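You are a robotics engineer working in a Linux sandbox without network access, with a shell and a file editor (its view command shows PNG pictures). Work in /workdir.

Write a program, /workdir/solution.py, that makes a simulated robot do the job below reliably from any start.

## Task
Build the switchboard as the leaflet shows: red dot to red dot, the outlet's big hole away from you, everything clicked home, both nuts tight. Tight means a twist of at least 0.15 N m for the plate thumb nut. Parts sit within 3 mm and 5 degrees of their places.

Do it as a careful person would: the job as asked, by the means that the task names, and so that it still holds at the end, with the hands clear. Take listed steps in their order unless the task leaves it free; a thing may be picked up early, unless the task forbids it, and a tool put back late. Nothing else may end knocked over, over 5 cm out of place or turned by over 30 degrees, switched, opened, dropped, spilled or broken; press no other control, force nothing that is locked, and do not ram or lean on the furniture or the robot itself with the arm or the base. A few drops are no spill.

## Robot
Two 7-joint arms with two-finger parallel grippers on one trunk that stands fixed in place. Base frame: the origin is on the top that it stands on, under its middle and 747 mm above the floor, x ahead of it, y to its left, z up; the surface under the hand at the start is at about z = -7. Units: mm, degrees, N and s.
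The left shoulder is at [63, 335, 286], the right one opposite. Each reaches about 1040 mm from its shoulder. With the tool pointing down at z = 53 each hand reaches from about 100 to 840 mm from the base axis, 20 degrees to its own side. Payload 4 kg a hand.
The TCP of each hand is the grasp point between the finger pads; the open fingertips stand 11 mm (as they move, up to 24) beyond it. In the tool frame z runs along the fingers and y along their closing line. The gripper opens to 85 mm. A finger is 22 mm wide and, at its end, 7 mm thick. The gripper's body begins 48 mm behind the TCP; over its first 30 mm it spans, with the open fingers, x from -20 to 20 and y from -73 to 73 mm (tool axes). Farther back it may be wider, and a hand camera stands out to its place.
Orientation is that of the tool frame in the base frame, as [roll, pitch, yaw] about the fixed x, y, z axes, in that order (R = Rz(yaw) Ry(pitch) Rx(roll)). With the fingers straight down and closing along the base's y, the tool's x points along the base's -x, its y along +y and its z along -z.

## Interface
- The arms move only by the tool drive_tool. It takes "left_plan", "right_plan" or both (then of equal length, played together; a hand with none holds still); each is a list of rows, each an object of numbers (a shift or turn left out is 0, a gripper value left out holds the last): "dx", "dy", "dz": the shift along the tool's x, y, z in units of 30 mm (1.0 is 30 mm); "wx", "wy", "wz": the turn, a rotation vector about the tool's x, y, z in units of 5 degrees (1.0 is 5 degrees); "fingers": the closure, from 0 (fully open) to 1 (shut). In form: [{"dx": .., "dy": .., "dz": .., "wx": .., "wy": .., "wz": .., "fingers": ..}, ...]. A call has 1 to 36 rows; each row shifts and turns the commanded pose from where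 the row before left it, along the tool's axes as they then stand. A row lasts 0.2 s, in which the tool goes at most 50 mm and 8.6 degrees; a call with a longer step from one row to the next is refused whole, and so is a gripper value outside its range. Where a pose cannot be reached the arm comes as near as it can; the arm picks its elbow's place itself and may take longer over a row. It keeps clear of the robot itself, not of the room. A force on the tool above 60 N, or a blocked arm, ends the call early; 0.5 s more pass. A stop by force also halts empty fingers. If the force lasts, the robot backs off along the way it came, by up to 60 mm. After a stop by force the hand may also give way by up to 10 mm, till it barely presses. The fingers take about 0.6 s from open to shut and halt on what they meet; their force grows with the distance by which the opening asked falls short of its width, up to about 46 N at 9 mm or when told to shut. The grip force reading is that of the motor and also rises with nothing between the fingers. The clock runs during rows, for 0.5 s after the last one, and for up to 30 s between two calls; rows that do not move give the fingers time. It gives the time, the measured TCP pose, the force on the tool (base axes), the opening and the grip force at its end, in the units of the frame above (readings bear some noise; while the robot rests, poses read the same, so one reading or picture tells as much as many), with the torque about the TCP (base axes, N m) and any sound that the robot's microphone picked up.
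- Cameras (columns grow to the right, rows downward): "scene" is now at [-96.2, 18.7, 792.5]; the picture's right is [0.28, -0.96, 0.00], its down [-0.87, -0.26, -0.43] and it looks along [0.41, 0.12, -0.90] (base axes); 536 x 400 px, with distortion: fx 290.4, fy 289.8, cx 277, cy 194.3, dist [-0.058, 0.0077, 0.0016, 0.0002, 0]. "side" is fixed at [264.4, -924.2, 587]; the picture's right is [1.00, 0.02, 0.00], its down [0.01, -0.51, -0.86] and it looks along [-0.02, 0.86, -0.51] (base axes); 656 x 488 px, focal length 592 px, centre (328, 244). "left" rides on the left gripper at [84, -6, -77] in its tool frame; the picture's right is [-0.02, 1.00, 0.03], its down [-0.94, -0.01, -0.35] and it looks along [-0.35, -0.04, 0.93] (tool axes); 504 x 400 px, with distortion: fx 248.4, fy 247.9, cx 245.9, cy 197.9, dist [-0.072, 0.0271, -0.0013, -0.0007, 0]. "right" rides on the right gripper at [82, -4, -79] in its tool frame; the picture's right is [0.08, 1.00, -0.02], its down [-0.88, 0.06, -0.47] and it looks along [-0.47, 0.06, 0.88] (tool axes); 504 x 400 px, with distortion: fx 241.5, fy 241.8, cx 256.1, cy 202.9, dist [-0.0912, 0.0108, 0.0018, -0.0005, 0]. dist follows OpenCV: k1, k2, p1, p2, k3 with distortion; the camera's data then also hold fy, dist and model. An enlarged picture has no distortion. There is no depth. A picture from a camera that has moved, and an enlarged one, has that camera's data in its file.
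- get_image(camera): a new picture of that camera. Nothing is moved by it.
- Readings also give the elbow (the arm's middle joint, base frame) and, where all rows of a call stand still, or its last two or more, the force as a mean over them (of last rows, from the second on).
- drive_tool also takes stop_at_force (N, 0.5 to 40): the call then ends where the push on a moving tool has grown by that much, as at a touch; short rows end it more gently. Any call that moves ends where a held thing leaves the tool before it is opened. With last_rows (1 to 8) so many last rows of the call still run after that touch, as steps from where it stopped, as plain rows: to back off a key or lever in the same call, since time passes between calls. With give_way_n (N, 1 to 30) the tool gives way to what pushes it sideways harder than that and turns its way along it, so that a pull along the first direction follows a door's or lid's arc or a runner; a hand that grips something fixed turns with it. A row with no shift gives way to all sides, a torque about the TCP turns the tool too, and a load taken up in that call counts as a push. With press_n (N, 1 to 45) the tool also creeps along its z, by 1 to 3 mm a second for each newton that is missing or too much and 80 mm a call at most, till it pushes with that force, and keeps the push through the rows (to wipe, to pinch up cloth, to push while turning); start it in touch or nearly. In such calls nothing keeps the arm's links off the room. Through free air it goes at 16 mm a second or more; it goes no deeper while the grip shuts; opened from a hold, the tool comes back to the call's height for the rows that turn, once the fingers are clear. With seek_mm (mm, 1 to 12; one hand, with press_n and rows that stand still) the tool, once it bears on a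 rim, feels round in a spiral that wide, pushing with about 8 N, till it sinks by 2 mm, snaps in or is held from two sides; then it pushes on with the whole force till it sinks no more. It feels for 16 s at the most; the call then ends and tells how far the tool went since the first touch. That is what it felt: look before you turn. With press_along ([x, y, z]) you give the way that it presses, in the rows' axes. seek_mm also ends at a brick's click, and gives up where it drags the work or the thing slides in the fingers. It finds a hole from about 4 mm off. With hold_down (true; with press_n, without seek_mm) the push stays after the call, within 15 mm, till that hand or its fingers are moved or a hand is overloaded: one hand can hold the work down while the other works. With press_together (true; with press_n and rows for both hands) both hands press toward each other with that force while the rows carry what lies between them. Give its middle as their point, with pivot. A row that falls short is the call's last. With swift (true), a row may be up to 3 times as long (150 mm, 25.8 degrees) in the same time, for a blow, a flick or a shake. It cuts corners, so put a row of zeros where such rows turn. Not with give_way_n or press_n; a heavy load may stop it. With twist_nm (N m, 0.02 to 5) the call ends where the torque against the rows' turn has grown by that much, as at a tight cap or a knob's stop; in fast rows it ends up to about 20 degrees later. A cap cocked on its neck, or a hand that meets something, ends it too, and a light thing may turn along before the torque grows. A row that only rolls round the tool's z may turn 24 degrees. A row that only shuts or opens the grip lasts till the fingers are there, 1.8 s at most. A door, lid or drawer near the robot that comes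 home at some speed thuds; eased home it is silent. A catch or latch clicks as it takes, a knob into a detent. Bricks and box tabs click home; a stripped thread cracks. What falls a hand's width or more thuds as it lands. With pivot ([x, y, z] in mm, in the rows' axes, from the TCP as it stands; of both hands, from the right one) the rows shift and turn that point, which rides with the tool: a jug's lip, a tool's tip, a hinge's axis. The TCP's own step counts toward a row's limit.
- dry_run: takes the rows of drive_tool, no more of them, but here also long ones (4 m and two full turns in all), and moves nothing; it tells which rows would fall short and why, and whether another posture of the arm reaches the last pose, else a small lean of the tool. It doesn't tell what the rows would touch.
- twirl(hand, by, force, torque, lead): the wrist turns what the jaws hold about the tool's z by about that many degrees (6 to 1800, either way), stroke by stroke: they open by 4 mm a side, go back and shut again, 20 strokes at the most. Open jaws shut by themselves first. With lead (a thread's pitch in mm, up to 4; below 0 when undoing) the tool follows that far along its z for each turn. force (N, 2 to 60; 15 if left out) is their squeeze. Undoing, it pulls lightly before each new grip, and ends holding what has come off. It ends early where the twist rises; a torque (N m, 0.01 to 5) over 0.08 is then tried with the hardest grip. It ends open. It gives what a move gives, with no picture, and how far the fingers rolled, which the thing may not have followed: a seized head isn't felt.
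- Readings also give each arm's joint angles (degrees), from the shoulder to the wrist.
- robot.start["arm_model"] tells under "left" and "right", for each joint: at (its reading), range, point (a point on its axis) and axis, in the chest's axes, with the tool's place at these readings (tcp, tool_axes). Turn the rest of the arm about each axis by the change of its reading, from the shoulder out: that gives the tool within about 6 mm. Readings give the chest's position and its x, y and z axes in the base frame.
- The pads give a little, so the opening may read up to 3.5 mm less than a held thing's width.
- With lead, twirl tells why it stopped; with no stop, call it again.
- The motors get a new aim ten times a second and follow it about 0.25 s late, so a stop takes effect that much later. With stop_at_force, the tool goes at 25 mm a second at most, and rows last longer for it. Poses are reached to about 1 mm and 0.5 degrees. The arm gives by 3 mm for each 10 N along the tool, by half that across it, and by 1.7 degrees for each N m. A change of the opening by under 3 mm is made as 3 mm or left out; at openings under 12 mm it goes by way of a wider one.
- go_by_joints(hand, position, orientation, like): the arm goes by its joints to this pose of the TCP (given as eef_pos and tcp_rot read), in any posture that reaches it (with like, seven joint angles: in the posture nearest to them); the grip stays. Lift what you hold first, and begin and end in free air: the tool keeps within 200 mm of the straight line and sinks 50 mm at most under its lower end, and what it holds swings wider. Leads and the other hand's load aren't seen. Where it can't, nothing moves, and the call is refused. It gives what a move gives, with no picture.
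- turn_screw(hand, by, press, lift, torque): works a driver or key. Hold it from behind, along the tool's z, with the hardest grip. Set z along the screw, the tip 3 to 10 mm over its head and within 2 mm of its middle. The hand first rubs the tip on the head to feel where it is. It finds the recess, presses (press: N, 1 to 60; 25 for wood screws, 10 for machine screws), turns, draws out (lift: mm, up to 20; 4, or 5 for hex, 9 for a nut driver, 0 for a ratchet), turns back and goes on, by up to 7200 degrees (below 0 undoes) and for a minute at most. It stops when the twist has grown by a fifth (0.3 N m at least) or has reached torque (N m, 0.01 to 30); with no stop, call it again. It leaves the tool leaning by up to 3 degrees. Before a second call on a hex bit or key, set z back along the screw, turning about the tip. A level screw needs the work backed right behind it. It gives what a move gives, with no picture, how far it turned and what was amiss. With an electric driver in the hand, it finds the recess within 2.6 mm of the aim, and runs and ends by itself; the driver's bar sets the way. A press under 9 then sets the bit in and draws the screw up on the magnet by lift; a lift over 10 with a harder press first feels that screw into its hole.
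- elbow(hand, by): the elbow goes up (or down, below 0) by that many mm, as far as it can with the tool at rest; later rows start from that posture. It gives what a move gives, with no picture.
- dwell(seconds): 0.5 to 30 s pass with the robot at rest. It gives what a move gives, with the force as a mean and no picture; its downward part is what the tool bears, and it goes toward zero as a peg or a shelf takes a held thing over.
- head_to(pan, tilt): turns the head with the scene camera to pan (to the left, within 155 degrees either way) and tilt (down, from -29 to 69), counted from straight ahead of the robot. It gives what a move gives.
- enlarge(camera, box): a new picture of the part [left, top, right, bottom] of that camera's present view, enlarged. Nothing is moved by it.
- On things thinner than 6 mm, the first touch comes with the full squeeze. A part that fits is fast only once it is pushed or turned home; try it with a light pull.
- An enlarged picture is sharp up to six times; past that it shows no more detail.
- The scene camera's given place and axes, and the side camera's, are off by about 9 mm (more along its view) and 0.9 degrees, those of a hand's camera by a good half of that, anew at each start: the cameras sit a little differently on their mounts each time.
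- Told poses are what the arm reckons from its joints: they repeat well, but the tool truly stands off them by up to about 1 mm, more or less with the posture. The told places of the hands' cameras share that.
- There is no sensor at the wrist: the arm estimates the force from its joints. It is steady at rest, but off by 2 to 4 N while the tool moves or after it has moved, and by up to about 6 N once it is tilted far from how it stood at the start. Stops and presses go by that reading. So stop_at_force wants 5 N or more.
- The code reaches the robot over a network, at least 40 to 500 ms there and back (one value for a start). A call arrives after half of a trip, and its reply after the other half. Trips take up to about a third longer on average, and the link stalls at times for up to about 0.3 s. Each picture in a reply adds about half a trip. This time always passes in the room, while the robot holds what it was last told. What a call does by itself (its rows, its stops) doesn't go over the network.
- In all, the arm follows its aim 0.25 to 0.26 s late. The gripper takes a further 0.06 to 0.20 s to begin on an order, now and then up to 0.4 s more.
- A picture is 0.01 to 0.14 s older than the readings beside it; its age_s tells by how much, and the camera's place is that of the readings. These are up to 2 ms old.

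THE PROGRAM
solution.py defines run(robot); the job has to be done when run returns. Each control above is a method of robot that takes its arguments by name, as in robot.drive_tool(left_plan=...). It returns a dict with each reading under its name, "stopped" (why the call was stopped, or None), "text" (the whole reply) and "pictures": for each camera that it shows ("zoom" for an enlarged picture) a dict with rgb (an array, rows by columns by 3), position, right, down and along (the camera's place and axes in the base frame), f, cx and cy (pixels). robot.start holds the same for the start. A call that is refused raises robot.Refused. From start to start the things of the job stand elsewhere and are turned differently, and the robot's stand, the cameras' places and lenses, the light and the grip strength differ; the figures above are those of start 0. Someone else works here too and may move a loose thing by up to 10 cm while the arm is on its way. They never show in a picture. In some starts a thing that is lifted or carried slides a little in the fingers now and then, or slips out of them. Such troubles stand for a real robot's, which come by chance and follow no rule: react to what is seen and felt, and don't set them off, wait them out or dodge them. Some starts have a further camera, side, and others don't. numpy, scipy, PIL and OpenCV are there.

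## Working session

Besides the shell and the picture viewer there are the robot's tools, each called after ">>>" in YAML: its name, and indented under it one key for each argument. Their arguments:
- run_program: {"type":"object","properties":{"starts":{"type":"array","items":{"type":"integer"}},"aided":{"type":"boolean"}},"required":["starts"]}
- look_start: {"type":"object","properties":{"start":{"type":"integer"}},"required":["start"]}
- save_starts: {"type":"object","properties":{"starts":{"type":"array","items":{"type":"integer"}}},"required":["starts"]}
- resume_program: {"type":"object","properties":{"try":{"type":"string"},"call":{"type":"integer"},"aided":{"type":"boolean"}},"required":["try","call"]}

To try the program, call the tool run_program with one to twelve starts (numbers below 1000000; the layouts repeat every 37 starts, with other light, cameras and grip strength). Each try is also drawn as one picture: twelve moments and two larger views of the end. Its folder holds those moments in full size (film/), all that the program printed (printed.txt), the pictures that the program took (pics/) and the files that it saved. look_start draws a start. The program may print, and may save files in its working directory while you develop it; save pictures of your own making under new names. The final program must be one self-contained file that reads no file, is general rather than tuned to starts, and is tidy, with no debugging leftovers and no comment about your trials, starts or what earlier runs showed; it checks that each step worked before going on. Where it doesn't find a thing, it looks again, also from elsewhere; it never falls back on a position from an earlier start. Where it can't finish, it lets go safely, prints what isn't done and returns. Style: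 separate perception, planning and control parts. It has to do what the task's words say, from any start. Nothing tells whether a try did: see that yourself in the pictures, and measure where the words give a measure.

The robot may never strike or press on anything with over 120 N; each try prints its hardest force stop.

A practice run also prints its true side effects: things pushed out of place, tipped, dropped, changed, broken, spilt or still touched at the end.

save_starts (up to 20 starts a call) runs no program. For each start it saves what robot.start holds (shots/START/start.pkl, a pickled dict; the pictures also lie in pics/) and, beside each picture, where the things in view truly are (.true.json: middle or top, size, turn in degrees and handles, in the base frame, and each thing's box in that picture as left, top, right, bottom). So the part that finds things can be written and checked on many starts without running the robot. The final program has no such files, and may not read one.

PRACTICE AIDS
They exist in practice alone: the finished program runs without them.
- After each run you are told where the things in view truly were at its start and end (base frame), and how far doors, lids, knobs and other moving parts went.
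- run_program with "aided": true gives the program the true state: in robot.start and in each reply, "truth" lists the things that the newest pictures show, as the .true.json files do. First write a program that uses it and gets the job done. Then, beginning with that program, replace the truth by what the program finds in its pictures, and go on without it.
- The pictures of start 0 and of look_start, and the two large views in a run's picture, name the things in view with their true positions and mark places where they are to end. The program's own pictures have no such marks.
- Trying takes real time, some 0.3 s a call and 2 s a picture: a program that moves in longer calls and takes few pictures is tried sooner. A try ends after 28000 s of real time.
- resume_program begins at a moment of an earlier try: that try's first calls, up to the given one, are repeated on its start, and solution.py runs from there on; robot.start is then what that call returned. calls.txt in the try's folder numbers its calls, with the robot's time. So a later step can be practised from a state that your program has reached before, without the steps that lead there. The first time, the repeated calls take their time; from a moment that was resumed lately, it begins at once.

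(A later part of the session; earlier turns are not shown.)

```bash
cd /workdir && cat src/p_arm.py src/q_look.py
```

```text
# =============================================================================
# Control
# =============================================================================

class Link:
    """The robot, its latest readings, and a count of the snaps that it has heard."""

    def __init__(self, robot):
        self.robot, self.reading, self.snaps = robot, dict(robot.start), 0

    def call(self, control, **arguments):
        try:
            reply = getattr(self.robot, control)(**arguments)
        except self.robot.Refused as refusal:
            raise Trouble(f"{control} was refused: {refusal}") from None
        self.reading.update(reply)
        self.snaps += any(sound in str(reply.get("heard")) for sound in ("snap", "click"))
        return reply


def rows_between(poses):
    """The rows of drive_tool that lead through these poses."""
    rows = []
    for before, after in zip(poses, poses[1:]):
        step = inverse(before) @ after
        values = np.append(step[:3, 3] / 30, turn_of(step) / 5)
        rows.append(dict(zip(("dx", "dy", "dz", "wx", "wy", "wz"), values.tolist())))
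    return rows


class Arm:
    """One arm with its gripper and camera. `aim` is the pose that it was last told, `load` its grasp."""

    MOST_ROWS = 36

    def __init__(self, link, name):
        self.link, self.name = link, name
        self.side = 1 if name == "left" else -1
        self.model = ArmModel(link.reading["arm_model"][name], shift(*link.reading["chest position"]))
        self.calibration = Calibration(self.model)
        self.lens = View(link.call("get_image", camera=name)["pictures"][name])
        self.lens.pose = inverse(self.pose) @ self.lens.told
        self.palette = None
        self.aim = self.pose
        self.load = None

    def read(self, what):
        return np.array(self.link.reading[f"{self.name}_{what}"], float)

    @property
    def pose(self):
        told = shift(*self.read("eef_pos"))
        told[:3, :3] = Rotation.from_euler("xyz", self.read("tcp_rot"), degrees=True).as_matrix()
        return self.calibration.bias(self.joints[None])[0] @ told

    @property
    def joints(self):
        return self.read("joint angles")

    @property
    def width(self):
        return float(self.read("width"))

    @property
    def held(self):
        """The part in the hand, where it is now."""
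        return Part(self.load.kind, self.pose @ self.load.within)

    def photograph(self, point=None, span=None):
        """An undistorted view: all that the camera sees, or span mm about a point."""
        size = self.lens.size
        middle = half = size / 2
        if point is not None:
            local = apply(self.lens.pose @ inverse(self.pose @ self.lens.pose @ self.calibration.mount), point)
            half = half * np.clip(span * self.lens.focal[0] / self.lens.depth(local) / size[1], 1 / 6, 1)
            middle = np.clip(self.lens.project(local), half, size - half)
        box = np.rint([*(middle - half), *(middle + half)]).astype(int).tolist()
        picture = self.link.call("enlarge", camera=self.name, box=box)["pictures"]["zoom"]
        view = View(picture, self.joints, self.palette)
        self.calibration.correct([view])
        view.cover(self.pose, finger_shape(round(self.width), 1.0 if self.load else 3.0))
        if self.palette:
            view.cover(np.eye(4), TRUNK + SHOULDERS)
        return view

    def drive(self, rows, **options):
        """Plays rows, and tells why they were stopped, if they were."""
        stopped = self.link.call("drive_tool", **{f"{self.name}_plan": rows}, **options)["stopped"]
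        if stopped:
            self.aim = self.pose
        if self.load and not self.load.agrees_with(self.width):
            self.aim = self.pose
            raise Trouble(f"the {self.load.kind.name} slipped in the {self.name} hand")
        return stopped

    def can_follow(self, poses):
        stride = len(poses) // (self.MOST_ROWS - 8) + 1
        rows = rows_between([self.aim, *poses[:-7:stride], *poses[-7:]])
        try:
            reply = self.link.call("dry_run", **{f"{self.name}_plan": rows})
        except Trouble:
            return False
        return f"{self.name} hand would fall short" not in reply

    def move(self, *poses, step=45.0):
        """Goes through the poses in free air, at most step mm in a row."""
        path = subdivide([self.aim, *poses], step, 8.3)
        rows = rows_between(path + path[-1:])
        for first in range(0, len(rows), self.MOST_ROWS):
            stopped = self.drive(rows[first:first + self.MOST_ROWS])
            if stopped:
                raise Trouble(f"the {self.name} arm stopped: {stopped}")
        self.arrive(path[-1])

    def arrive(self, goal):
        distance, angle = gap(self.pose, goal)
        self.aim = goal if distance < 4 and angle < 1.2 else self.pose
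        if distance > 12 or angle > 4:
            raise Trouble(f"the {self.name} hand ended {distance:.0f} mm and {angle:.0f} degrees short")

    def trim(self, goal, distance=0.3, angle=0.3):
        """Goes to a pose nearby, and makes up for what it misses it by."""
        self.move(goal, step=10)
        for _ in range(3):
            if np.any(np.greater(gap(self.pose, goal), (distance, angle))):
                self.aim = self.pose
                self.move(goal)

    def travel(self, goal, room, then=()):
        """Goes to a pose, clear of the room, if it can go on from there through the poses `then`."""
        for way in routes(self, room, goal):
            if self.can_follow([*way, *then]):
                self.move(*way)
                self.unwind(room)
                return True
        return False

    def unwind(self, room):
        """Takes out the twist that the upper arm gathers on its ways, if there is room to."""
        (posture,), (strain,) = self.model.postures(self.aim[None])
        if strain < np.inf and not self.load and abs(posture[2] - self.joints[2]) > 30:
            sway = joint_path(self.model, [self.joints, posture], self.aim, self.aim)
            if room.spare(sway, self.width).min() > 15 and norm(sway[:, :3, 3] - self.aim[:3, 3]).max() < 60:
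                with contextlib.suppress(Trouble):
                    self.take_posture(self.aim)

    def feel(self, goal, step=1.5, force=6.0):
        """Goes toward a pose till it meets something, and tells whether it did."""
        start = self.aim
        path = subdivide([start, goal], max(step, gap(start, goal)[0] / (self.MOST_ROWS - 2)), 2.0)
        if not self.drive(rows_between(path + path[-1:]), stop_at_force=force):
            self.arrive(goal)
            return False
        way = goal[:3, 3] - start[:3, 3]
        self.aim = blend(start, goal, way @ (self.pose[:3, 3] - start[:3, 3]) / (way @ way))
        return True

    def press(self, force, rows=6, **options):
        """Presses straight down."""
        self.drive([{"dx": 0.0}] * rows, press_n=force, press_along=(-UP @ self.aim[:3, :3]).tolist(), **options)
        self.aim = self.pose

    def rise(self, height, step=15.0):
        self.move(shift(z=height) @ self.aim, step=step)

    def set_fingers(self, width):
        self.drive([{"fingers": float(np.clip(1 - width / 85, 0, 1))}, {"dx": 0.0}])

    def twirl(self, **arguments):
        """Screws on what lies between the fingers, and tells why that ended early, if it did."""
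        stopped = self.link.call("twirl", hand=self.name, **arguments)["stopped"]
        self.aim = self.pose
        return stopped

    def swing(self, start, end):
        """Goes round the column from one bearing to another, high over the table."""
        bearings = np.linspace(start, end, int(abs(end - start) / 6.5) + 2)
        self.move(*(sweep_pose(self, bearing) for bearing in bearings[1:]))

    def take_posture(self, pose):
        """Goes by the joints to the easiest posture at a pose."""
        angles = Rotation.from_matrix(pose[:3, :3]).as_euler("xyz", degrees=True)
        self.link.call("go_by_joints", hand=self.name, position=pose[:3, 3].tolist(),
                       orientation=angles.tolist(), like=self.model.postures(pose[None])[0][0].tolist())
        self.arrive(pose)


class Crew:
    """Both arms. One works at a time, while the other waits out at its own side."""

    PARKING = 90

    def __init__(self, robot):
        link = Link(robot)
        self.arms = [Arm(link, name) for name in HANDS]
        self.scene = None
        self.working = None

    def unfold(self):
        """Brings the arms from any posture to where they wait."""
        for arm in self.arms:
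            arm.move(shift(z=max(400 - arm.aim[2, 3], 0)) @ arm.aim)
            arm.set_fingers(85)
        for arm in sorted(self.arms, key=lambda arm: arm.side * arm.aim[1, 3]):
            arm.take_posture(sweep_pose(arm, 20, 400))
            arm.swing(20, self.PARKING)

    def engage(self, arm):
        """Makes room for an arm, or for none."""
        if self.working not in (arm, None):
            self.park(self.working)
        self.working = arm
        return arm

    def park(self, arm):
        goal = sweep_pose(arm, self.PARKING)
        if not arm.travel(goal, Room(self.scene)):
            arm.take_posture(shift(z=max(330 - arm.aim[2, 3], 0)) @ arm.aim)
            arm.take_posture(goal)

    def by_ease(self, point):
        """The arms, first the one that gets to a point more easily."""
        def cost(arm):
            distance = norm((point - arm.model.shoulder)[:2])
            return max(distance - 480, 0) + 0.5 * max(250 - distance, 0) + 70 * (arm is not self.working)

        return sorted(self.arms, key=cost)


class Lookout:
    """Moves the hands' cameras about to find and measure things."""

    def __init__(self, crew):
        self.crew = crew
        self.offsets = itertools.cycle((11, 5, -5))

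    @property
    def scene(self):
        return self.crew.scene

    def sweep(self, arm, offset=0):
        """Wide views from an arc about the arm's column."""
        self.crew.engage(None)
        views, bearing = [], Crew.PARKING
        for stop in np.linspace(115, -60, 9) + offset:
            arm.swing(bearing, stop)
            views.append(arm.photograph())
            bearing = stop
        self.crew.working = arm
        if not arm.palette:
            arm.swing(bearing, Crew.PARKING)
            self.crew.working, arm.palette = None, Palette(views)
            for view in views:
                view.palette = arm.palette
                view.cover(np.eye(4), TRUNK + SHOULDERS)
        return views

    def visit(self, arm, room, poses, target, span):
        """A view of the target from the first of these poses that the arm gets to, or None."""
        if len(poses):
            self.crew.engage(arm)
        for pose in poses[:40:4]:
            if arm.travel(pose, room):
                return arm.photograph(target, span)
        return None

    def look_at(self, target, span, earlier):
        """A view of span mm about a target, from another direction than the earlier ones."""
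        room = Room(self.scene)
        for arm in self.crew.by_ease(target):
            poses = Viewpoints(arm, room, target, (max(200, 0.7 * span), 340)).unlike(earlier, target)
            view = self.visit(arm, room, poses, target, span)
            if view:
                return view
        raise NoView("no hand finds a view of the place")

    def look_round(self, target, span, count, earlier=()):
        """So many views of a target from different directions, with the earlier ones."""
        views = list(earlier)
        while len(views) < count:
            views.append(self.look_at(target, span, views))
        return views

    def look_at_ends(self, pose, x, z, span):
        """Two views of each end of a long thing."""
        ends = apply(pose, [(-x, 0, z), (x, 0, z)])
        side = self.crew.working.side if self.crew.working else 1
        return [view for end in sorted(ends, key=lambda end: -side * end[1]) for view in self.look_round(end, span, 2)]

    def survey(self):
        """Finds the table, the box and the kit, and calibrates the cameras on the way."""
        sweeps = [self.sweep(arm) for arm in self.crew.arms]
        views = sum(sweeps, [])
        self.crew.scene = rough_scene(Plan(views, -5.0))
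        label_heights = [self.calibrate(arm) for arm in self.crew.arms]
        for arm, sweep in zip(self.crew.arms, sweeps):
            arm.calibration.correct(sweep)
        plan = Plan(views, np.mean(label_heights) - BOARD_HEIGHT)
        self.crew.scene = rough_scene(plan)
        fit = self.measure_box()
        plan.level = fit.pose[2, 3] - (BOX_HEIGHT + BOARD_HEIGHT) * fit.scale
        self.crew.scene = Scene(plan, make_kinds(fit.scale), fit.pose)
        self.find_long_parts(plan)
        self.scene.furnish(plan)
        self.find_small_parts(views)
        if self.scene.missing(long=False) or self.scene.missing(long=True):
            self.search_table()

    def calibrate(self, arm):
        """Finds how the arm and its camera truly sit from the lettering on the board, and gives its height."""
        box, room = self.scene.box, Room(self.scene)
        label = box.pose @ shift(-3 * PITCH, LETTERING_Y, -BOX_HEIGHT)
        if norm(label[:3, 3] - arm.model.shoulder) > 680:
            label = max(label, box.pose @ shift(3.8 * PITCH, LETTERING_Y, -BOX_HEIGHT),
                        key=lambda pose: arm.side * pose[1, 3])
        target = label[:3, 3]
        choice = Viewpoints(arm, room, target + 3 * UP, (150, 350), 32)
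        views = [self.visit(arm, room, choice.unlike([], target), target, 150)]
        for count in (12, 17, 24):
            while len(views) < count and views[-1]:
                views.append(self.visit(arm, room, choice.most_varied(views), target, 150))
            if not views[-1]:
                break
            calibration, height, error = calibrate(arm.model, views, label)
            log('calib', arm.name, len(choice.poses), calibration.mount[:3, 3], turn_of(calibration.mount), (calibration.zeros * 100).astype(int), round(height, 2), round(error, 2))
            if error < 0.6:
                arm.calibration = calibration
                return height
        raise Trouble(f"the {arm.name} camera couldn't be calibrated")

    def measure_box(self):
        """The box's pose and the kit's scale."""
        pose, views = self.scene.box.pose, []
        for x in (165, 150, 180):
            views += self.look_at_ends(pose, x, 26, 170)
            fit = Fit(views, make_kinds(1.0)["box"].solids, pose, (20, 10, 3, 0, 0, 3),
                      (16, 10, 6, 3, 1.5, 0.8), pose, 0.08)
            log('box', fit.pose[:3, 3], round(heading(fit.pose[:3, 0]), 2), round(fit.scale, 4), round(fit.support, 2))
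            if fit.support > 0.7:
                return fit
        raise Trouble("the box wasn't found")

    def find_long_parts(self, plan):
        for kind in self.scene.missing(long=True):
            _, pose = plan.locate(kind, self.scene.parts)
            self.inspect_long(Part(kind, shift(z=self.scene.level + 6) @ pose))

    def find_small_parts(self, views):
        """Inspects what the views show of missing small parts, the clearest places first, from side to side."""
        places = self.scene.odd_places(views) if self.scene.missing(long=False) else []
        while places and self.scene.missing(long=False):
            wanted = -sum(self.scene.surplus(kind.name) for kind in self.scene.missing(long=False))
            side = self.crew.working.side if self.crew.working else 1
            for place in sorted(places[:wanted], key=lambda place: -side * place[1]):
                self.inspect_small(place)
            del places[:wanted]

    def inspect_long(self, guess):
        with contextlib.suppress(NoView):
            views = self.scene.dress(self.look_at_ends(guess.pose, 140 * guess.kind.scale, 12, 130))
            self.scene.note(measure_long_part(views, guess))

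    def inspect_small(self, place):
        with contextlib.suppress(NoView):
            views = self.scene.dress(self.look_round(place + 12 * UP, 85, 2))
            sighting = recognise(views, self.scene.small_kinds, place)
            if not sighting.sure and sighting.match > 0.15:
                views = self.scene.dress(self.look_round(place + 12 * UP, 100, 3, views))
                sighting = recognise(views, self.scene.small_kinds, place, anyhow=True)
            self.scene.note(sighting)

    def search_near(self, part):
        """Looks for a lost part about the place where it last was."""
        target = part.middle
        target[2] = Plan.at(self.scene.heights(), target) + 15
        views = self.look_round(target, 420, 3)
        self.scene.forget_moved(views)
        if part.kind.long:
            self.inspect_long(Part(part.kind, find_long_part(self.scene.dress(views), part)))
        self.find_small_parts(views)

    def search_table(self):
        """Looks over the whole table again, from other places than before."""
        offset = next(self.offsets)
        views = [view for arm in self.crew.arms for view in self.sweep(arm, offset)]
        self.scene.forget_moved(views)
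        self.scene.parts = [part for part in self.scene.parts if part.fitted or self.scene.surplus(part.kind.name) <= 0]
        if self.scene.missing(long=True):
            self.find_long_parts(Plan(views, self.scene.level))
        self.find_small_parts(views)

    def find(self, name):
        """The loose parts of a kind. What is lost is first looked for nearby, then everywhere."""
        while self.scene.lost:
            part = self.scene.lost.pop()
            if self.scene.surplus(part.kind.name) < 0:
                self.search_near(part)
        if not self.scene.loose(name):
            self.search_table()
        if not self.scene.loose(name):
            raise Trouble(f"the {name} is nowhere to be seen")
        return self.scene.loose(name)

    def measure(self, part):
        """A sighting of a part from close by, about where it is thought to be."""
        if part.kind.long:
            views = self.look_at_ends(part.pose, 150 * part.kind.scale, 26, 130)
        else:
            views = self.look_round(part.middle + 15 * UP, 85, 2)
        slack = (2, 2, 3, 4, 1, 0.5) if part.kind.long else (2, 2, 3, 4, 4, 3)
        return follow(self.scene.dress(views, part), part, slack, part.pose)
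```

```bash
cd /workdir && cat src/r_handle.py src/s_job.py dev/rec.py dev/sub.py
```

```text
class Fitter:
    """Takes parts up, lays them down and fits them."""

    HOVER = 55.0
    # Shifts along and across the row, and turns, that are tried when a part doesn't enter its seat.
    NUDGES = [(0, 0, 0), (0, 0, 0), (1, 0, 0), (-1, 0, 0), (0, 0, 0.3), (0, 0, -0.3), (0, 0.8, 0), (0, -0.8, 0)]

    def __init__(self, crew, lookout):
        self.crew, self.lookout, self.scene = crew, lookout, crew.scene

    def advance(self, part, step, whim):
        """Makes the next move of a part toward its seat, and tells whether that was meant to fit it."""
        seat = self.scene.seat(step)
        for move in Planner(self.crew, part, seat).moves(whim):
            arm, grasp = self.crew.engage(move.arm), move.grasp
            log('move', step.name, arm.name, round(move.cost, 1), 'final' if move.final else move.place[:3, 3], 'lean', round(angle_between(grasp.pose[:3, 2], -UP)), 'w', round(grasp.width), round(grasp.opening), 'togo', turns_to_go(move.place))
            if arm.travel(grasp.above(self.HOVER), Room(self.scene), then=[grasp.pose]):
                break
        else:
            raise Trouble(f"no hand can take the {step.name}")
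        self.confirm(arm, part, grasp)
        self.grip(arm, part, grasp)
        if move.final:
            self.fit(arm, step, inverse(seat) @ move.place)
        else:
            self.lift(arm)
            self.lay_down(arm, move.place)
        return move.final

    def confirm(self, arm, part, grasp):
        """Checks from just above it that a part is still there, and moves the grasp along with it."""
        views = self.scene.dress([arm.photograph(part.middle, 400 if part.kind.long else 95)], part)
        slack = (4, 3, 1, 1, 0.3, 1) if part.kind.long else (4, 4, 1, 1, 1, 8)
        sighting = follow(views, part, slack, turn(z=heading(part.pose[:3, 0])))
        change = sighting.pose @ inverse(part.pose)
        log('confirm', apply(change, part.middle) - part.middle, turn_of(change), f'm {sighting.match:.2f} s {sighting.support:.2f}', check(sighting))
        part.pose = sighting.pose if sighting.likely else part.pose
        if not sighting.likely or mistaken(*views, part, self.scene.kinds.values()):
            self.scene.lose(part)
            raise Trouble(f"the {part.kind.name} isn't where it was")
        if np.any(np.greater(gap(grasp.pose, change @ grasp.pose), (6, 12))):
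            raise Trouble(f"the {part.kind.name} has shifted")
        grasp.pose = change @ grasp.pose

    def grip(self, arm, part, grasp):
        arm.set_fingers(grasp.opening)
        arm.trim(grasp.above(28), 0.5, 0.5)
        if arm.feel(grasp.pose, 4, 8) and gap(arm.pose, grasp.pose)[0] > 3:
            self.scene.lose(part)
            raise Trouble(f"the fingers met something beside the {part.kind.name}")
        arm.set_fingers(0)
        log('grip', round(arm.width - grasp.width, 1), (inverse(arm.pose) @ grasp.pose)[:3, 3], arm.read('ft_force'), arm.read('finger_force'))
        if not grasp.agrees_with(arm.width):
            self.scene.lose(part)
            arm.set_fingers(grasp.opening)
            raise Trouble(f"the fingers didn't get the {part.kind.name}")
        missed = inverse(arm.pose) @ grasp.pose
        grasp.within = shift(missed[0, 3], 0, missed[2, 3]) @ turn(y=turn_of(missed)[1]) @ grasp.within
        self.scene.parts.remove(part)
        arm.load = grasp

    @staticmethod
    def lift(arm):
        if arm.feel(shift(z=10) @ arm.aim, 3, 12):
            raise Trouble(f"the {arm.load.kind.name} is stuck")
        arm.rise(15)

    def carry(self, arm, place, height):
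        """Brings the held part so high above a place, and sees how it sits in the fingers by then."""
        goal = place @ inverse(arm.load.within)
        if not arm.travel(shift(z=height) @ goal, Room(self.scene), then=[goal]):
            raise Trouble(f"the {arm.name} hand finds no way with the {arm.load.kind.name}")
        self.check_load(arm)

    def check_load(self, arm):
        held = arm.held
        views = self.scene.dress([arm.photograph(held.middle, 400 if held.kind.long else 80)])
        slack = (2, 1, 3, 1, 3, 0.5) if held.kind.long else (2, 1, 4, 1, 6, 1)
        sighting = follow(views, held, slack, turn(z=heading(arm.pose[:3, 1]) - 90))
        change = inverse(arm.pose) @ sighting.pose @ inverse(arm.load.within)
        log('load', (inverse(arm.pose) @ sighting.pose)[:3, 3] - arm.load.within[:3, 3], turn_of(change), f'm {sighting.match:.2f} s {sighting.support:.2f}', check(sighting))
        if sighting.likely:
            arm.load.within = inverse(arm.pose) @ sighting.pose

    def lay_down(self, arm, place):
        self.carry(arm, place, 20)
        goal = place @ inverse(arm.load.within)
        if Room(self.scene).hand_room(goal, arm.load.opening) < -3:
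            raise Trouble(f"the {arm.load.kind.name} has turned in the fingers")
        arm.trim(shift(z=6) @ goal, 1.0, 1.0)
        touched = arm.feel(shift(z=-2) @ goal, 1.0)
        log('laid', touched, arm.pose[:3, 3] - goal[:3, 3], arm.read('ft_force'))
        self.release(arm, Part(arm.load.kind, place))

    def release(self, arm, part):
        opening, arm.load = arm.load.opening, None
        self.scene.parts.append(part)
        arm.set_fingers(opening)
        arm.rise(self.HOVER)
        return part

    def fit(self, arm, step, spin):
        """Puts the held part into its seat, turned by spin, and makes it fast there."""
        snaps = arm.link.snaps
        if not self.has_entered(arm.held, step):
            self.lift(arm)
            self.insert(arm, step, spin)
        if step.clicks:
            self.click_home(arm, step, snaps)
        elif step.name == "nut":
            self.tighten(arm, step)
        else:
            self.settle(arm, step)

    def height(self, part, step):
        """How far a part is above its seat."""
        return part.pose[2, 3] - self.scene.seat(step)[2, 3]

    def has_entered(self, part, step):
        """Whether a part stands the right way round in its seat, if not all the way down."""
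        aside, above = misfit(part, self.scene.seat(step))
        return aside < 2.5 and above < min(part.kind.entry - 2.2, 5)

    def insert(self, arm, step, spin):
        """Lowers the held part into its seat, feeling round for it where it bears on the rim."""
        kind = arm.load.kind
        entered = {"nut": kind.entry - 0.7, "carrier": 3.2}.get(kind.name, 5.0)
        self.carry(arm, self.scene.seat(step) @ spin, kind.entry + 24)
        for x, y, yaw in self.NUDGES:
            view = arm.photograph(self.scene.seat(step)[:3, 3], 400 if kind.long else 170)
            view.cover(arm.held.pose, kind.solids)
            self.scene.align(view, step.base)
            goal = self.scene.seat(step) @ shift(x, y) @ turn(z=yaw) @ spin @ inverse(arm.load.within)
            arm.trim(shift(z=kind.entry + 3) @ goal, 0.3, 0.12 if kind.long else 0.5)
            log('trimmed', arm.pose[:3, 3] - goal[:3, 3], turn_of(arm.pose @ inverse(goal)))
            touched = arm.feel(shift(z=-1) @ goal)
            log('felt', touched, (inverse(self.scene.seat(step)) @ arm.held.pose)[:3, 3], arm.read('ft_force'), arm.read('moment'))
            if self.height(arm.held, step) > entered and kind.name != "nut":
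                arm.press(12, 3, seek_mm=3)
                log('sought', (inverse(self.scene.seat(step)) @ arm.held.pose)[:3, 3])
            if self.height(arm.held, step) <= entered:
                return
            if arm.feel(shift(z=kind.entry + 16) @ goal, 3, 12):
                break
            self.check_load(arm)
        raise Trouble(f"the {step.name} doesn't go into its place")

    def click_home(self, arm, step, snaps):
        """Presses a part till it snaps, first in the grip, then with shut fingers."""
        for force in (20, 32, 45):
            if arm.link.snaps == snaps:
                arm.press(force)
                log('pressed', force, (inverse(self.scene.seat(step)) @ arm.held.pose)[:3, 3])
        part = self.release(arm, arm.held)
        if arm.link.snaps == snaps:
            self.push(arm, Part(part.kind, self.scene.seat(step)))
        self.verify(part, step, arm.link.snaps > snaps)

    def push(self, arm, part):
        """Presses on the top of a part with shut fingers."""
        top = [*part.pose[:2, 3], part.corners[:, 2].max() + tip_reach(0)]
        goal = pointing_down(top, heading(arm.aim[:3, 0]))
        arm.set_fingers(0)
        if arm.travel(shift(z=20) @ goal, Room(self.scene), then=[goal]):
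            arm.trim(shift(z=8) @ goal)
            if arm.feel(shift(z=-8) @ goal):
                arm.press(45, 10)
            log('pushed', arm.pose[:3, 3] - goal[:3, 3])
            arm.rise(self.HOVER)
        arm.set_fingers(85)

    def settle(self, arm, step):
        """Beds the grid or the plate."""
        arm.press(15)
        log('pressed', (inverse(self.scene.seat(step)) @ arm.held.pose)[:3, 3])
        self.verify(self.release(arm, arm.held), step, True)

    def tighten(self, arm, step):
        """Screws the held nut down till it takes the torque."""
        start, part, grasp = arm.aim, arm.held, arm.load
        arm.load, stopped = None, None
        try:
            for _ in range(4):
                stopped = arm.twirl(by=720, force=20, torque=0.25, lead=1.0)
                log('twirl', stopped, arm.pose[:3, 3] - start[:3, 3], turn_of(arm.pose @ inverse(start)), arm.width)
                if stopped:
                    break
                arm.trim(shift(z=arm.pose[2, 3] - start[2, 3]) @ start)
        finally:
            arm.load = grasp
            part.pose = shift(z=arm.pose[2, 3] - start[2, 3]) @ part.pose
            grasp.opening = max(arm.width, grasp.width + 7)
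            self.release(arm, part)
        self.verify(part, step, "torque asked for" in str(stopped))

    def verify(self, part, step, fast):
        """Counts a part as fitted if it was made fast and is seen to sit in its seat."""
        sighting = self.lookout.measure(part)
        part.pose = sighting.pose
        aside, above = misfit(part, self.scene.seat(step))
        log('verify', step.name, fast, round(aside, 1), round(above, 1), f'm {sighting.match:.2f} s {sighting.support:.2f}', check(sighting))
        if not sighting.likely:
            self.scene.lose(part)
        if not (fast and sighting.likely and aside < 2.5 and above < 1.8):
            raise Trouble(f"the {step.name} isn't home")
        part.pose, part.fitted = self.scene.seat(step), True

    def recover(self):
        """Lays down what a hand still holds, and brings the hand up into free air."""
        for arm in self.crew.arms:
            if arm.load and arm.load.agrees_with(arm.width):
                with contextlib.suppress(Trouble):
                    self.put_aside(arm)
            if arm.load:
                self.let_go(arm)
            arm.aim = arm.pose
            arm.rise(np.clip(30 - Room(self.scene).spare(arm.aim, arm.width), self.scene.level + 100 - arm.aim[2, 3], 100).clip(0))

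    def put_aside(self, arm):
        if Room(self.scene).spare(arm.pose, arm.width, arm.load) < 3:
            self.lift(arm)
        for place in Planner(self.crew, arm.held, self.scene.box.pose).places_aside(arm):
            goal = place @ inverse(arm.load.within)
            if arm.travel(shift(z=20) @ goal, Room(self.scene), then=[goal]):
                self.lay_down(arm, place)
                return

    def let_go(self, arm):
        """Gives up a load that is gone, or lowers it till it rests and opens the fingers."""
        part, arm.load = arm.held, None
        self.scene.lose(part)
        if arm.width > 5:
            arm.feel(shift(z=-max(Room(self.scene).spare(arm.aim, arm.width), 0.5)) @ arm.aim, 3, 7)
            arm.set_fingers(arm.width + 12)


# =============================================================================
# The job
# =============================================================================

def do_step(fitter, step):
    """Fits a step's part, trying anew after each trouble, and tells whether that worked."""
    seat, troubles = fitter.scene.seat(step), 0
    for _ in range(16):
        try:
            parts = sorted(fitter.lookout.find(step.name),
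                           key=lambda part: (turns_to_go(part.pose), gap(part.pose, seat)[0]))
            if fitter.advance(parts[troubles // 4 % len(parts)], step, troubles):
                return True
        except Trouble as trouble:
            print(f"Trying again: {trouble}.")
            troubles += 1
            with contextlib.suppress(Trouble):
                fitter.recover()
    return False


def run(robot):
    crew = Crew(robot)
    lookout = Lookout(crew)
    to_do = list(STEPS)
    try:
        crew.unfold()
        lookout.survey()
        fitter = Fitter(crew, lookout)
        while to_do and do_step(fitter, to_do[0]):
            del to_do[0]
        crew.engage(None)
    except Trouble as trouble:
        print(f"Stopped: {trouble}.")
    print("Not done: " + ", ".join(step.name for step in to_do) if to_do else "The switchboard is built.")


# ---- development only: log and record views
import sys as _sys, pickle as _pickle, time as _time, builtins as _b, resource as _res, traceback as _tb
_out=open('out.txt','w',buffering=1); np.set_printoptions(suppress=True,precision=1,linewidth=200)
_LINK=[None];_VIEWS=open('views.pkl','wb');_N=[0];_TRUTH=[[]];_CREW=[None]
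_NAME={'fuse module':'fuse','indicator module':'indicator','outlet module':'outlet','switch module':'switch','bell push module':'bell push','fan regulator module':'regulator','fuse carrier':'carrier','regulator cap':'cap','plate thumb nut':'nut','module grid':'grid','face plate':'plate'}
def log(*a):
    t=_LINK[0].reading['time'] if _LINK[0] else 0
    _b.print(f'[{t:.0f} c{_N[0]}]',*a,file=_out)
def print(*a):
    log('PRINT',*a)
    if not str(a[0]).startswith('Trying'): _b.print(*a)
def check(s):
    m=apply(s.pose,s.kind.middle)
    if not _TRUTH[0]: return ''
    t=min(_TRUTH[0],key=lambda t:norm(m-t['centre']));n=_NAME.get(t['name'],t['name'])
    return f"T{'' if n==s.kind.name else ' WRONG '+n} {m-t['centre']} tilt {t.get('tilt')}" if norm(m-t['centre'])<25 else 'T none'
_call=Link.call
def _c(self,control,**k):
    _LINK[0]=self;_N[0]+=1
    try: r=_call(self,control,**k)
    except Trouble as e: log(' REFUSED',str(e)[:200]);raise
    self.last=r
    if r.get('truth') is not None and r.get('pictures'):
        t=r['truth'];_TRUTH[0]=t['things'] if isinstance(t,dict) else t
    if control not in('enlarge','get_image','dry_run'):
        ex=[x[:230] for x in r['text'].split('\n') if x and not x.startswith(('left_','right_','chest','head pan','time','left j','right j','truth'))]
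        if ex: log('  ..',*ex)
    return r
Link.call=_c
_photo=Arm.photograph
def _p(self,*a,**k):
    v=_photo(self,*a,**k);v.id=_N[0];r=self.link.last
    cv2.imwrite(f'v{v.id:04d}.png',v.rgb[...,::-1],[cv2.IMWRITE_PNG_COMPRESSION,1])
    f=_sys._getframe(1);tag=[]
    while f and len(tag)<8: tag.append(f.f_code.co_name);f=f.f_back
    sc=_CREW[0].scene if _CREW[0] else None
    _pickle.dump(dict(id=v.id,arm=self.name,tag=tag,pic={k:x for k,x in r['pictures']['zoom'].items() if k!='rgb'},tool=self.pose,width=self.width,joints=self.joints,pose=v.pose,args=a,truth=r.get('truth'),time=self.link.reading['time'],
      load=self.load and (self.load.kind.name,self.load.within),scale=sc and sc.box.kind.scale,level=sc and sc.level,parts=sc and [(p.kind.name,p.pose,p.fitted) for p in sc.parts],palette=self.palette and vars(self.palette)),_VIEWS);_VIEWS.flush()
    return v
Arm.photograph=_p
_move=Arm.move
def _m(self,*a,**k):
    try: _move(self,*a,**k)
    finally: log(' mv',self.name,_sys._getframe(1).f_code.co_name,len(a),self.pose[:3,3],'err',self.pose[:3,3]-a[-1][:3,3],'%.2f'%gap(self.pose,a[-1])[1],self.joints.astype(int))
Arm.move=_m
_tp=Arm.take_posture
def _t(self,p):
    _tp(self,p);log(' posture',self.name,self.joints.astype(int),'err',self.pose[:3,3]-p[:3,3])
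Arm.take_posture=_t
_cf=Arm.can_follow
def _f(self,poses):
    r=_cf(self,poses)
    if not r: log(' NOFOLLOW',self.name,len(poses),poses[-1][:3,3],str(self.link.last.get(f'{self.name} hand would fall short'))[:200])
    return r
Arm.can_follow=_f
_ci=Crew.__init__
def _i(self,robot): _ci(self,robot);_CREW[0]=self
Crew.__init__=_i
def _state(name):
    c=_CREW[0];sc=c.scene
    _pickle.dump(dict(call=_N[0],scale=sc.box.kind.scale,level=sc.level,parts=[(p.kind.name,p.pose,p.fitted) for p in sc.parts],lost=[(p.kind.name,p.pose,p.fitted) for p in sc.lost],working=c.working and c.working.name,
      arms={a.name:dict(mount=a.calibration.mount,zeros=a.calibration.zeros,palette=vars(a.palette),aim=a.aim,joints=a.joints,lens=a.lens.pose) for a in c.arms}),open(name,'wb'))
_adv=Fitter.advance
def _a(self,part,step,whim):
    if not hasattr(self,'saved'):
        self.saved=1;np.savez_compressed('maps.npz',furniture=self.scene.furniture,top=self.scene.top,free=self.scene.free)
    _state(f's{_N[0]:04d}.pkl')
    log('ADVANCE',step.name,part.middle,'rss',_res.getrusage(0).ru_maxrss//1024,'cpu',round(_time.process_time()))
    return _adv(self,part,step,whim)
Fitter.advance=_a
_run=run
def run(robot):
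    _pickle.dump({k:v for k,v in robot.start.items() if k!='pictures'},open('start.pkl','wb'))
    try: _run(robot)
    except Exception: log(_tb.format_exc());raise
    log('END rss',_res.getrusage(0).ru_maxrss//1024,'cpu',round(_time.process_time()))
def sub(path,a,b):
    path='/workdir/src/'+path+'.py' if '/' not in path else path
    s=open(path).read();assert s.count(a)==1,(path,s.count(a),a);open(path,'w').write(s.replace(a,b))
def between(path,a,b,new):
    """replace from marker a up to (not including) marker b (None: the end)"""
    path='/workdir/src/'+path+'.py' if '/' not in path else path
    s=open(path).read();assert s.count(a)==1,(path,s.count(a),a);i=s.index(a);j=len(s) if b is None else s.index(b,i+len(a))
    open(path,'w').write(s[:i]+new+s[j:])
```

```bash
cd /workdir && cat dev/data.py dev/v.py && ls runs | tail -20 && ls runs/018_start2 | head -20 && grep -v " mv \| odd \| posture \| still " runs/018_start2/out.txt | head -90 | cut -c1-220
```

```text
import sys,pickle,time; sys.path.insert(0,'/workdir/tmp'); sys.path.insert(0,'/workdir/dev')
from lib import *
np.set_printoptions(precision=2,suppress=True,linewidth=200)
def load(run):
    L={}
    for l in pickle.load(open(f'/workdir/runs/{run}/log.pkl','rb')):
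        if l['name']:
            l['pic']['rgb']=cv2.imread(f"/workdir/runs/{run}/my_{l['name']}.png")[...,::-1].copy(); L[l['name']]=l
    return L
def draw(o,pose,scale=1.0):
    im=o.view.rgb[...,::-1].copy()
    for p,f,w in zip(o.pixels(pose,scale),o.found,o.weight):
        cv2.circle(im,tuple(np.rint(p*16).astype(int)),16,(0,255,0) if norm(p-f)<1.5 and w>0.15 else (0,0,255),-1,cv2.LINE_AA,4)
    return im
def sheet(ims,cols,out='/workdir/tmp/m.png',scale=1.0):
    h=max(i.shape[0] for i in ims);w=max(i.shape[1] for i in ims)
    M=np.zeros((h*((len(ims)+cols-1)//cols),w*cols,3),np.uint8)
    for k,i in enumerate(ims): M[k//cols*h:k//cols*h+i.shape[0],k%cols*w:k%cols*w+i.shape[1]]=i
    cv2.imwrite(out,cv2.resize(M,None,fx=scale,fy=scale,interpolation=cv2.INTER_AREA))
def measure(views,build,dims,pose,reaches=(3,2,1.5,1,0.8,0.6),scale=1.0,view_sigma=0.3):
    """multi view fit of pose, dims and small per-view camera shifts"""
    names=list(dims);d0=np.array([dims[n] for n in names],float)
    x=np.concatenate([np.zeros(6),d0,np.zeros(3*len(views))]);base=[v.pose.copy() for v in views];n=len(names)
    def unpack(x):
        for i,v in enumerate(views): v.pose=shift(*x[6+n+3*i:9+n+3*i])@base[i]
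        return pose@shift(*x[:3])@turn(*x[3:6]),[s.scaled(scale) for s in build(**dict(zip(names,x[6:6+n])))]
    for reach in reaches:
        P,S=unpack(x);O=[Outline(v,P,S) for v in views]
        for o in O:o.search(P,reach)
        def res(x):
            P,S=unpack(x);out=[];off=np.cumsum([0]+[len(s.core) for s in S]);C=np.vstack([s.core for s in S])
            for o in O:
                i,a,b=o.rows[:,6:9].astype(int).T;t=o.rows[:,9:]
                o.rows[:,:3]=C[off[i]+a]*(1-t)+C[off[i]+b]*t
                e=o.errors(P);c=reach/4
                out.append(np.sqrt(o.weight)*e/np.sqrt(1+(e/c)**2))
            return np.concatenate(out+[(x[6:6+n]-d0)*0.05,x[6+n:]*0.3/view_sigma])
        x=least_squares(res,x,max_nfev=12).x;res(x)
    P,S=unpack(x)
    return P,dict(zip(names,x[6:6+n].round(2).tolist())),O,x[6+n:].reshape(-1,3)
def views(run,pick=lambda r:True):
    out=[];f=open(f'/workdir/runs/{run}/views.pkl','rb')
    while True:
        try: r=pickle.load(f)
        except EOFError: break
        if not pick(r): continue
        r['pic']['rgb']=cv2.imread(f"/workdir/runs/{run}/v{r['id']:04d}.png")[...,::-1].copy()
        v=View(r['pic'],r.get('joints'));v.pose=r['pose'] if 'pose' in r else v.told@r['correction'];v.cover(r['tool'],finger_shape(round(r['width']),3.0));v.rec=r;v.id=r['id'];out.append(v)
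    return out
def with_palette(V,n=10):
    for h in HANDS:
        W=[v for v in V if v.rec['arm']==h];p=Palette(W[:n])
        for v in W: v.palette=p
    for v in V: v.cover(np.eye(4),TRUNK+SHOULDERS)
    return V
import types
def rviews(run,ids):
    """views of a full run with their scene"""
    V=views(run,(lambda r:r['id'] in ids) if not callable(ids) else ids)
    for v in V:
        r=v.rec;v.palette=r['palette'] and types.SimpleNamespace(**r['palette']);v.clear[:]=True;v.cover(r['tool'],finger_shape(round(r['width']),1.0 if r['load'] else 3.0));v.cover(np.eye(4),TRUNK+SHOULDERS)
        if r['scale']:
            v.K=kinds_at(r['scale']);v.parts=[Part(v.K[n],p,f) for n,p,f in r['parts']];v.others=[(p.pose,p.kind.solids) for p in v.parts]
    return V
kinds_at=functools.cache(make_kinds)
def show(v,kind,pose):
    o=Outline(v,pose,kind.solids);o.search(pose,0.8);return draw(o,pose)
import sys,cv2,numpy as np
from data import sheet
run=sys.argv[1];cols=int(sys.argv[2]);sc=float(sys.argv[3]);ims=[]
for i in sys.argv[4:]:
    im=cv2.imread(f'/workdir/runs/{run}/v{int(i):04d}.png')
    if im is not None: cv2.putText(im,i,(5,20),0,0.7,(0,255,255),2);ims.append(im)
sheet(ims,cols,scale=sc)
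015_start0
015_start1
015_start12
015_start14
015_start16
015_start4
015_start5
015_start7
016_start0
017_start0
017_start14
017_start2
017_start3
017_start4
017_start6
017_start8
017_start9
018_start2
018_start9
019_start2
calls.txt
film
film.png
maps.npz
out.txt
pics
printed.txt
s0274.pkl
s0313.pkl
s0347.pkl
s0381.pkl
s0415.pkl
s0450.pkl
s0484.pkl
s0524.pkl
s0570.pkl
s0616.pkl
s0651.pkl
s0682.pkl
s0716.pkl
[154 c90] calib left 581 [ 0.9 -2.1 -1.4] [-0.5 -0.4  0.2] [  0 -17   1   0   0  -8   1] 2.57 0.23
[245 c135] calib right 670 [  0.7  -1.5 -11.1] [ 0.7  0.2 -0.6] [  0   1 -10   0   0  -1   2] 4.31 0.16
[278 c150] box [296.7 265.2  37.7] -96.52 1.0226 0.87
[319 c167] note grid [416.7 -18.1   2.5] 2 m 0.79 s 0.81 T [ 0.7 -0.1 -0.5] tilt 2
[357 c184] note plate [444.1 482.1   5.4] 2 m 0.50 s 0.90 T [ 1.1  1.1 -0.6] tilt 1
[368 c190] note indicator [401.5 796.6   2.3] 90 m 0.75 s 0.91 T [ 0.5  1.6 -0.7] tilt 90
[380 c197] note switch [120.  639.9   1.4] 90 m 0.80 s 0.98 T [ 1.   0.9 -1.6] tilt 90
[387 c203] note switch [288.9 632.1   2.8] 91 m 0.76 s 0.76 T [ 0.9  1.1 -0.2] tilt 90
[396 c209] note switch [332.9 545.2   2.1] 90 m 0.78 s 0.91 T [ 0.9  1.2 -0.9] tilt 90
[402 c215] note outlet [136.1 509.9   5.5] 0 m 0.81 s 0.96 T [ 1.1  0.9 -1.5] tilt 0
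[413 c222] note switch [181.  377.9   1.2] 90 m 0.77 s 0.94 T [ 1.  -0.1 -1.8] tilt 90
[420 c228] note nut [134.1 283.6  -1.7] 0 m 0.62 s 0.87 T [ 1.1 -0.4 -1.7] tilt 0
[428 c234] note cap [171.7 148.3  -1.1] 0 m 0.74 s 0.99 T [ 1.7 -0.7 -1.1] tilt 0
[435 c240] note regulator [125.1  23.3  11.9] 0 m 0.80 s 1.00 T [ 1.1 -0.7 -1.1] tilt 0
[442 c246] note bell push [308.1 -34.2   2.5] 90 m 0.77 s 0.97 T [ 1.1 -1.2 -0.5] tilt 90
[449 c252] note nut [202.  -57.5  -1.6] 0 m 0.64 s 0.95 T [-0.  -1.5 -1.6] tilt 0
[456 c258] note switch [ 298.4 -115.1    2.5] 90 m 0.75 s 0.98 T [ 0.4 -1.1 -0.5] tilt 90
[479 c268] note fuse [ 253.7 -237.7    2.3] 88 m 0.79 s 0.87 T [-0.3  0.3 -0.7] tilt 90
[487 c274] note carrier [ 140.7 -238.9   -1.7] 82 m 0.79 s 0.96 T [ 0.7  0.1 -0.7] tilt 82
[487 c274] ADVANCE grid [416.7 -18.1   2.5] rss 247 cpu 42
[487 c274] move grid right 1.8 final lean 0 w 58 78 togo 0.0
[497 c278] confirm [-1.4  0.5  0.4] [-0.  -0.1  0.5] m 0.79 s 0.91 T [-0.7  0.4 -0. ] tilt 2
[504 c282] grip -0.2 [-0.6  0.7  0.3] [-0.3 -1.3  3.6] 50.5
[512 c287] load [-0.4 -0.  -0.2] [ 0.  -0.2 -0. ] m 0.46 s 0.85 T [-1.2  0.  -0.4] tilt 1
[512 c288] align box [-0.  -1.7  0.1] 0.24 0.84 205
[516 c292] trimmed [ 0.2 -0.1 26.8] [-0.1  0.3  0.1]
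[521 c293]   .. stopped in row 20 (right hand): the force on the tool changed by as much as was asked; the commanded pose now lies on the row's line, as far along as the tool got
[521 c293] felt True [-0.4  0.5  1.3] [ 1.4 -2.   0. ] [0.2 0.2 0.1]
[523 c294] pressed [-0.5  0.7  0.9]
[553 c311] verify grid True 3.3 1.9 m 0.72 s 0.92 T [ 0.3  0.1 -0.2] tilt 0
[553 c311] PRINT Trying again: the grid isn't home.
[556 c313] ADVANCE grid [297.3 266.1  42.8] rss 247 cpu 44
[560 c315] move grid right 2.9 final lean 0 w 58 78 togo 0.0
[574 c320] confirm [-1.1 -0.1  0. ] [ 0.  -0.   0.1] m 0.70 s 0.86 T [-0.8  0.1 -0.2] tilt 0
[584 c327] grip -0.2 [ 0.2 -0.   0.5] [-0.3 -2.7  1.6] 50.0
[586 c328] pressed [-0.7  1.   0.8]
[615 c345] verify grid True 3.2 1.0 m 0.71 s 0.89 T [ 0.4 -0.3 -1. ] tilt 0
[615 c345] PRINT Trying again: the grid isn't home.
[618 c347] ADVANCE grid [297.4 265.7  42. ] rss 247 cpu 45
[621 c349] move grid right 3.7 final lean 0 w 58 78 togo 0.0
[634 c354] confirm [-1.2  0.4  0.8] [ 0.1 -0.   0.2] m 0.70 s 0.89 T [-0.8  0.1 -0.2] tilt 0
[644 c361] grip -0.2 [0.3 0.3 0.2] [ 0.6 -2.1  0.7] 49.9
[646 c362] pressed [-0.9  0.9  0.7]
[676 c379] verify grid True 3.1 1.8 m 0.72 s 0.94 T [ 0.6 -0.1 -0.4] tilt 0
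[676 c379] PRINT Trying again: the grid isn't home.
[679 c381] ADVANCE grid [297.6 265.9  42.6] rss 247 cpu 47
[683 c383] move grid right 3.4 final lean 0 w 58 78 togo 0.0
[696 c388] confirm [-1.6  0.   0.7] [0.1 0.  0.2] m 0.70 s 0.91 T [-1.  -0.1  0.2] tilt 0
[706 c395] grip -0.2 [-0.3  0.3  0. ] [ 1.1 -0.6  0. ] 50.5
[708 c396] pressed [-0.6  0.7  1.2]
[738 c413] verify grid True 3.1 1.2 m 0.72 s 0.91 T [ 0.3  0.  -0.6] tilt 0
[738 c413] PRINT Trying again: the grid isn't home.
[742 c415] ADVANCE grid [297.3 266.   42.4] rss 247 cpu 49
[745 c417] move grid right 6.6 final lean 11 w 58 78 togo 0.0
[760 c422] confirm [-0.9 -0.   0.1] [ 0.  -0.   0.1] m 0.67 s 0.85 T [-0.6  0.  -0.5] tilt 0
[770 c429] grip -0.2 [0.1 0.3 0.2] [-2.5 -1.1  0.7] 50.1
[772 c430] pressed [-0.8  0.9  0.3]
[806 c448] verify grid True 3.2 1.4 m 0.73 s 0.93 T [ 0.4 -0.1 -0.5] tilt 0
[806 c448] PRINT Trying again: the grid isn't home.
[809 c450] ADVANCE grid [297.4 265.9  42.5] rss 247 cpu 50
[812 c452] move grid right 5.5 final lean 11 w 58 78 togo 0.0
[827 c457] confirm [-1.1  0.1  0. ] [ 0.  -0.   0.2] m 0.66 s 0.83 T [-0.7 -0.1 -0.4] tilt 0
[836 c463] grip -0.2 [ 0.6  0.5 -0.1] [-0.6 -1.7 -0.1] 50.3
[837 c464] pressed [-0.8  0.8  0.5]
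[870 c482] verify grid True 3.5 1.5 m 0.73 s 0.93 T [ 0.5 -0.1 -0.6] tilt 0
[870 c482] PRINT Trying again: the grid isn't home.
[873 c484] ADVANCE grid [297.5 265.9  42.4] rss 247 cpu 52
[873 c484] move grid left 8.4 final lean 21 w 58 78 togo 0.0
[882 c488] confirm [ 0.4 -0.8  0.1] [0.  0.  0.2] m 0.66 s 0.93 T [ 0.9 -0.9 -0.5] tilt 0
[893 c495] grip -0.2 [ 0.4  0.3 -0.1] [0.4 0.4 4.2] 50.1
[897 c500] load [ 0.1 -0.  -0.1] [ 0.   0.1 -0. ] m 0.42 s 0.87 T [ 1.   0.  -0.9] tilt 0
[897 c501] align box [ 0.1 -1.6 -0. ] -0.0 0.57 127
[902 c505] trimmed [ 0.4 -0.5 27.1] [-0.5  0.2  0.1]
[905 c506]   .. stopped in row 12 (left hand): the force on the tool changed by as much as was asked; the commanded pose now lies on the row's line, as far along as the tool got
[905 c506] felt True [ 0.5  0.8 12.8] [ 0.7 -0.5  2.2] [-0.  -0.1  0.3]
[912 c507]   .. the left tool went since the first touch: [2.3, -0.5, -11.9] stopped in row 3 (left hand): it sank and bears again, or is held from two sides; the commanded pose is now the measured one
[912 c507] sought [1.9 3.2 0.5]
[914 c508] pressed [1.9 3.2 0.4]
[931 c522] verify grid True 4.6 0.9 m 0.69 s 0.90 T [ 0.5  0.2 -1.4] tilt 0
[931 c522] PRINT Trying again: the grid isn't home.
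[934 c524] ADVANCE grid [296.5 264.2  41.6] rss 247 cpu 54
[944 c527] move grid right 8.4 final lean 0 w 58 78 togo 0.0
[957 c532] confirm [-1.3  0.2  1. ] [-0.1 -0.   0.2] m 0.70 s 0.88 T [-0.8  0.3 -0.4] tilt 0
[966 c538] grip -0.2 [-0.3  0.   0.1] [ 0.7 -3.   2.6] 50.5
[971 c543] load [ 0.  -0.1 -0.3] [ 0.   0.2 -0. ] m 0.44 s 0.86 T [-0.6  0.3 -0.7] tilt 1
[971 c544] align box [-0.1  1.9  0. ] 0.05 0.94 236
[976 c548] trimmed [-0.  -0.2 26.7] [ 0.1 -0.1 -0.3]
[981 c549]   .. stopped in row 20 (right hand): the force on the tool changed by as much as was asked; the commanded pose now lies on the row's line, as far along as the tool got
[981 c549] felt True [-0.3 -0.4  1. ] [-0.1 -2.4  1.1] [ 0.6 -0.2  0.2]
[983 c550] pressed [-0.5 -0.3  0.6]
```

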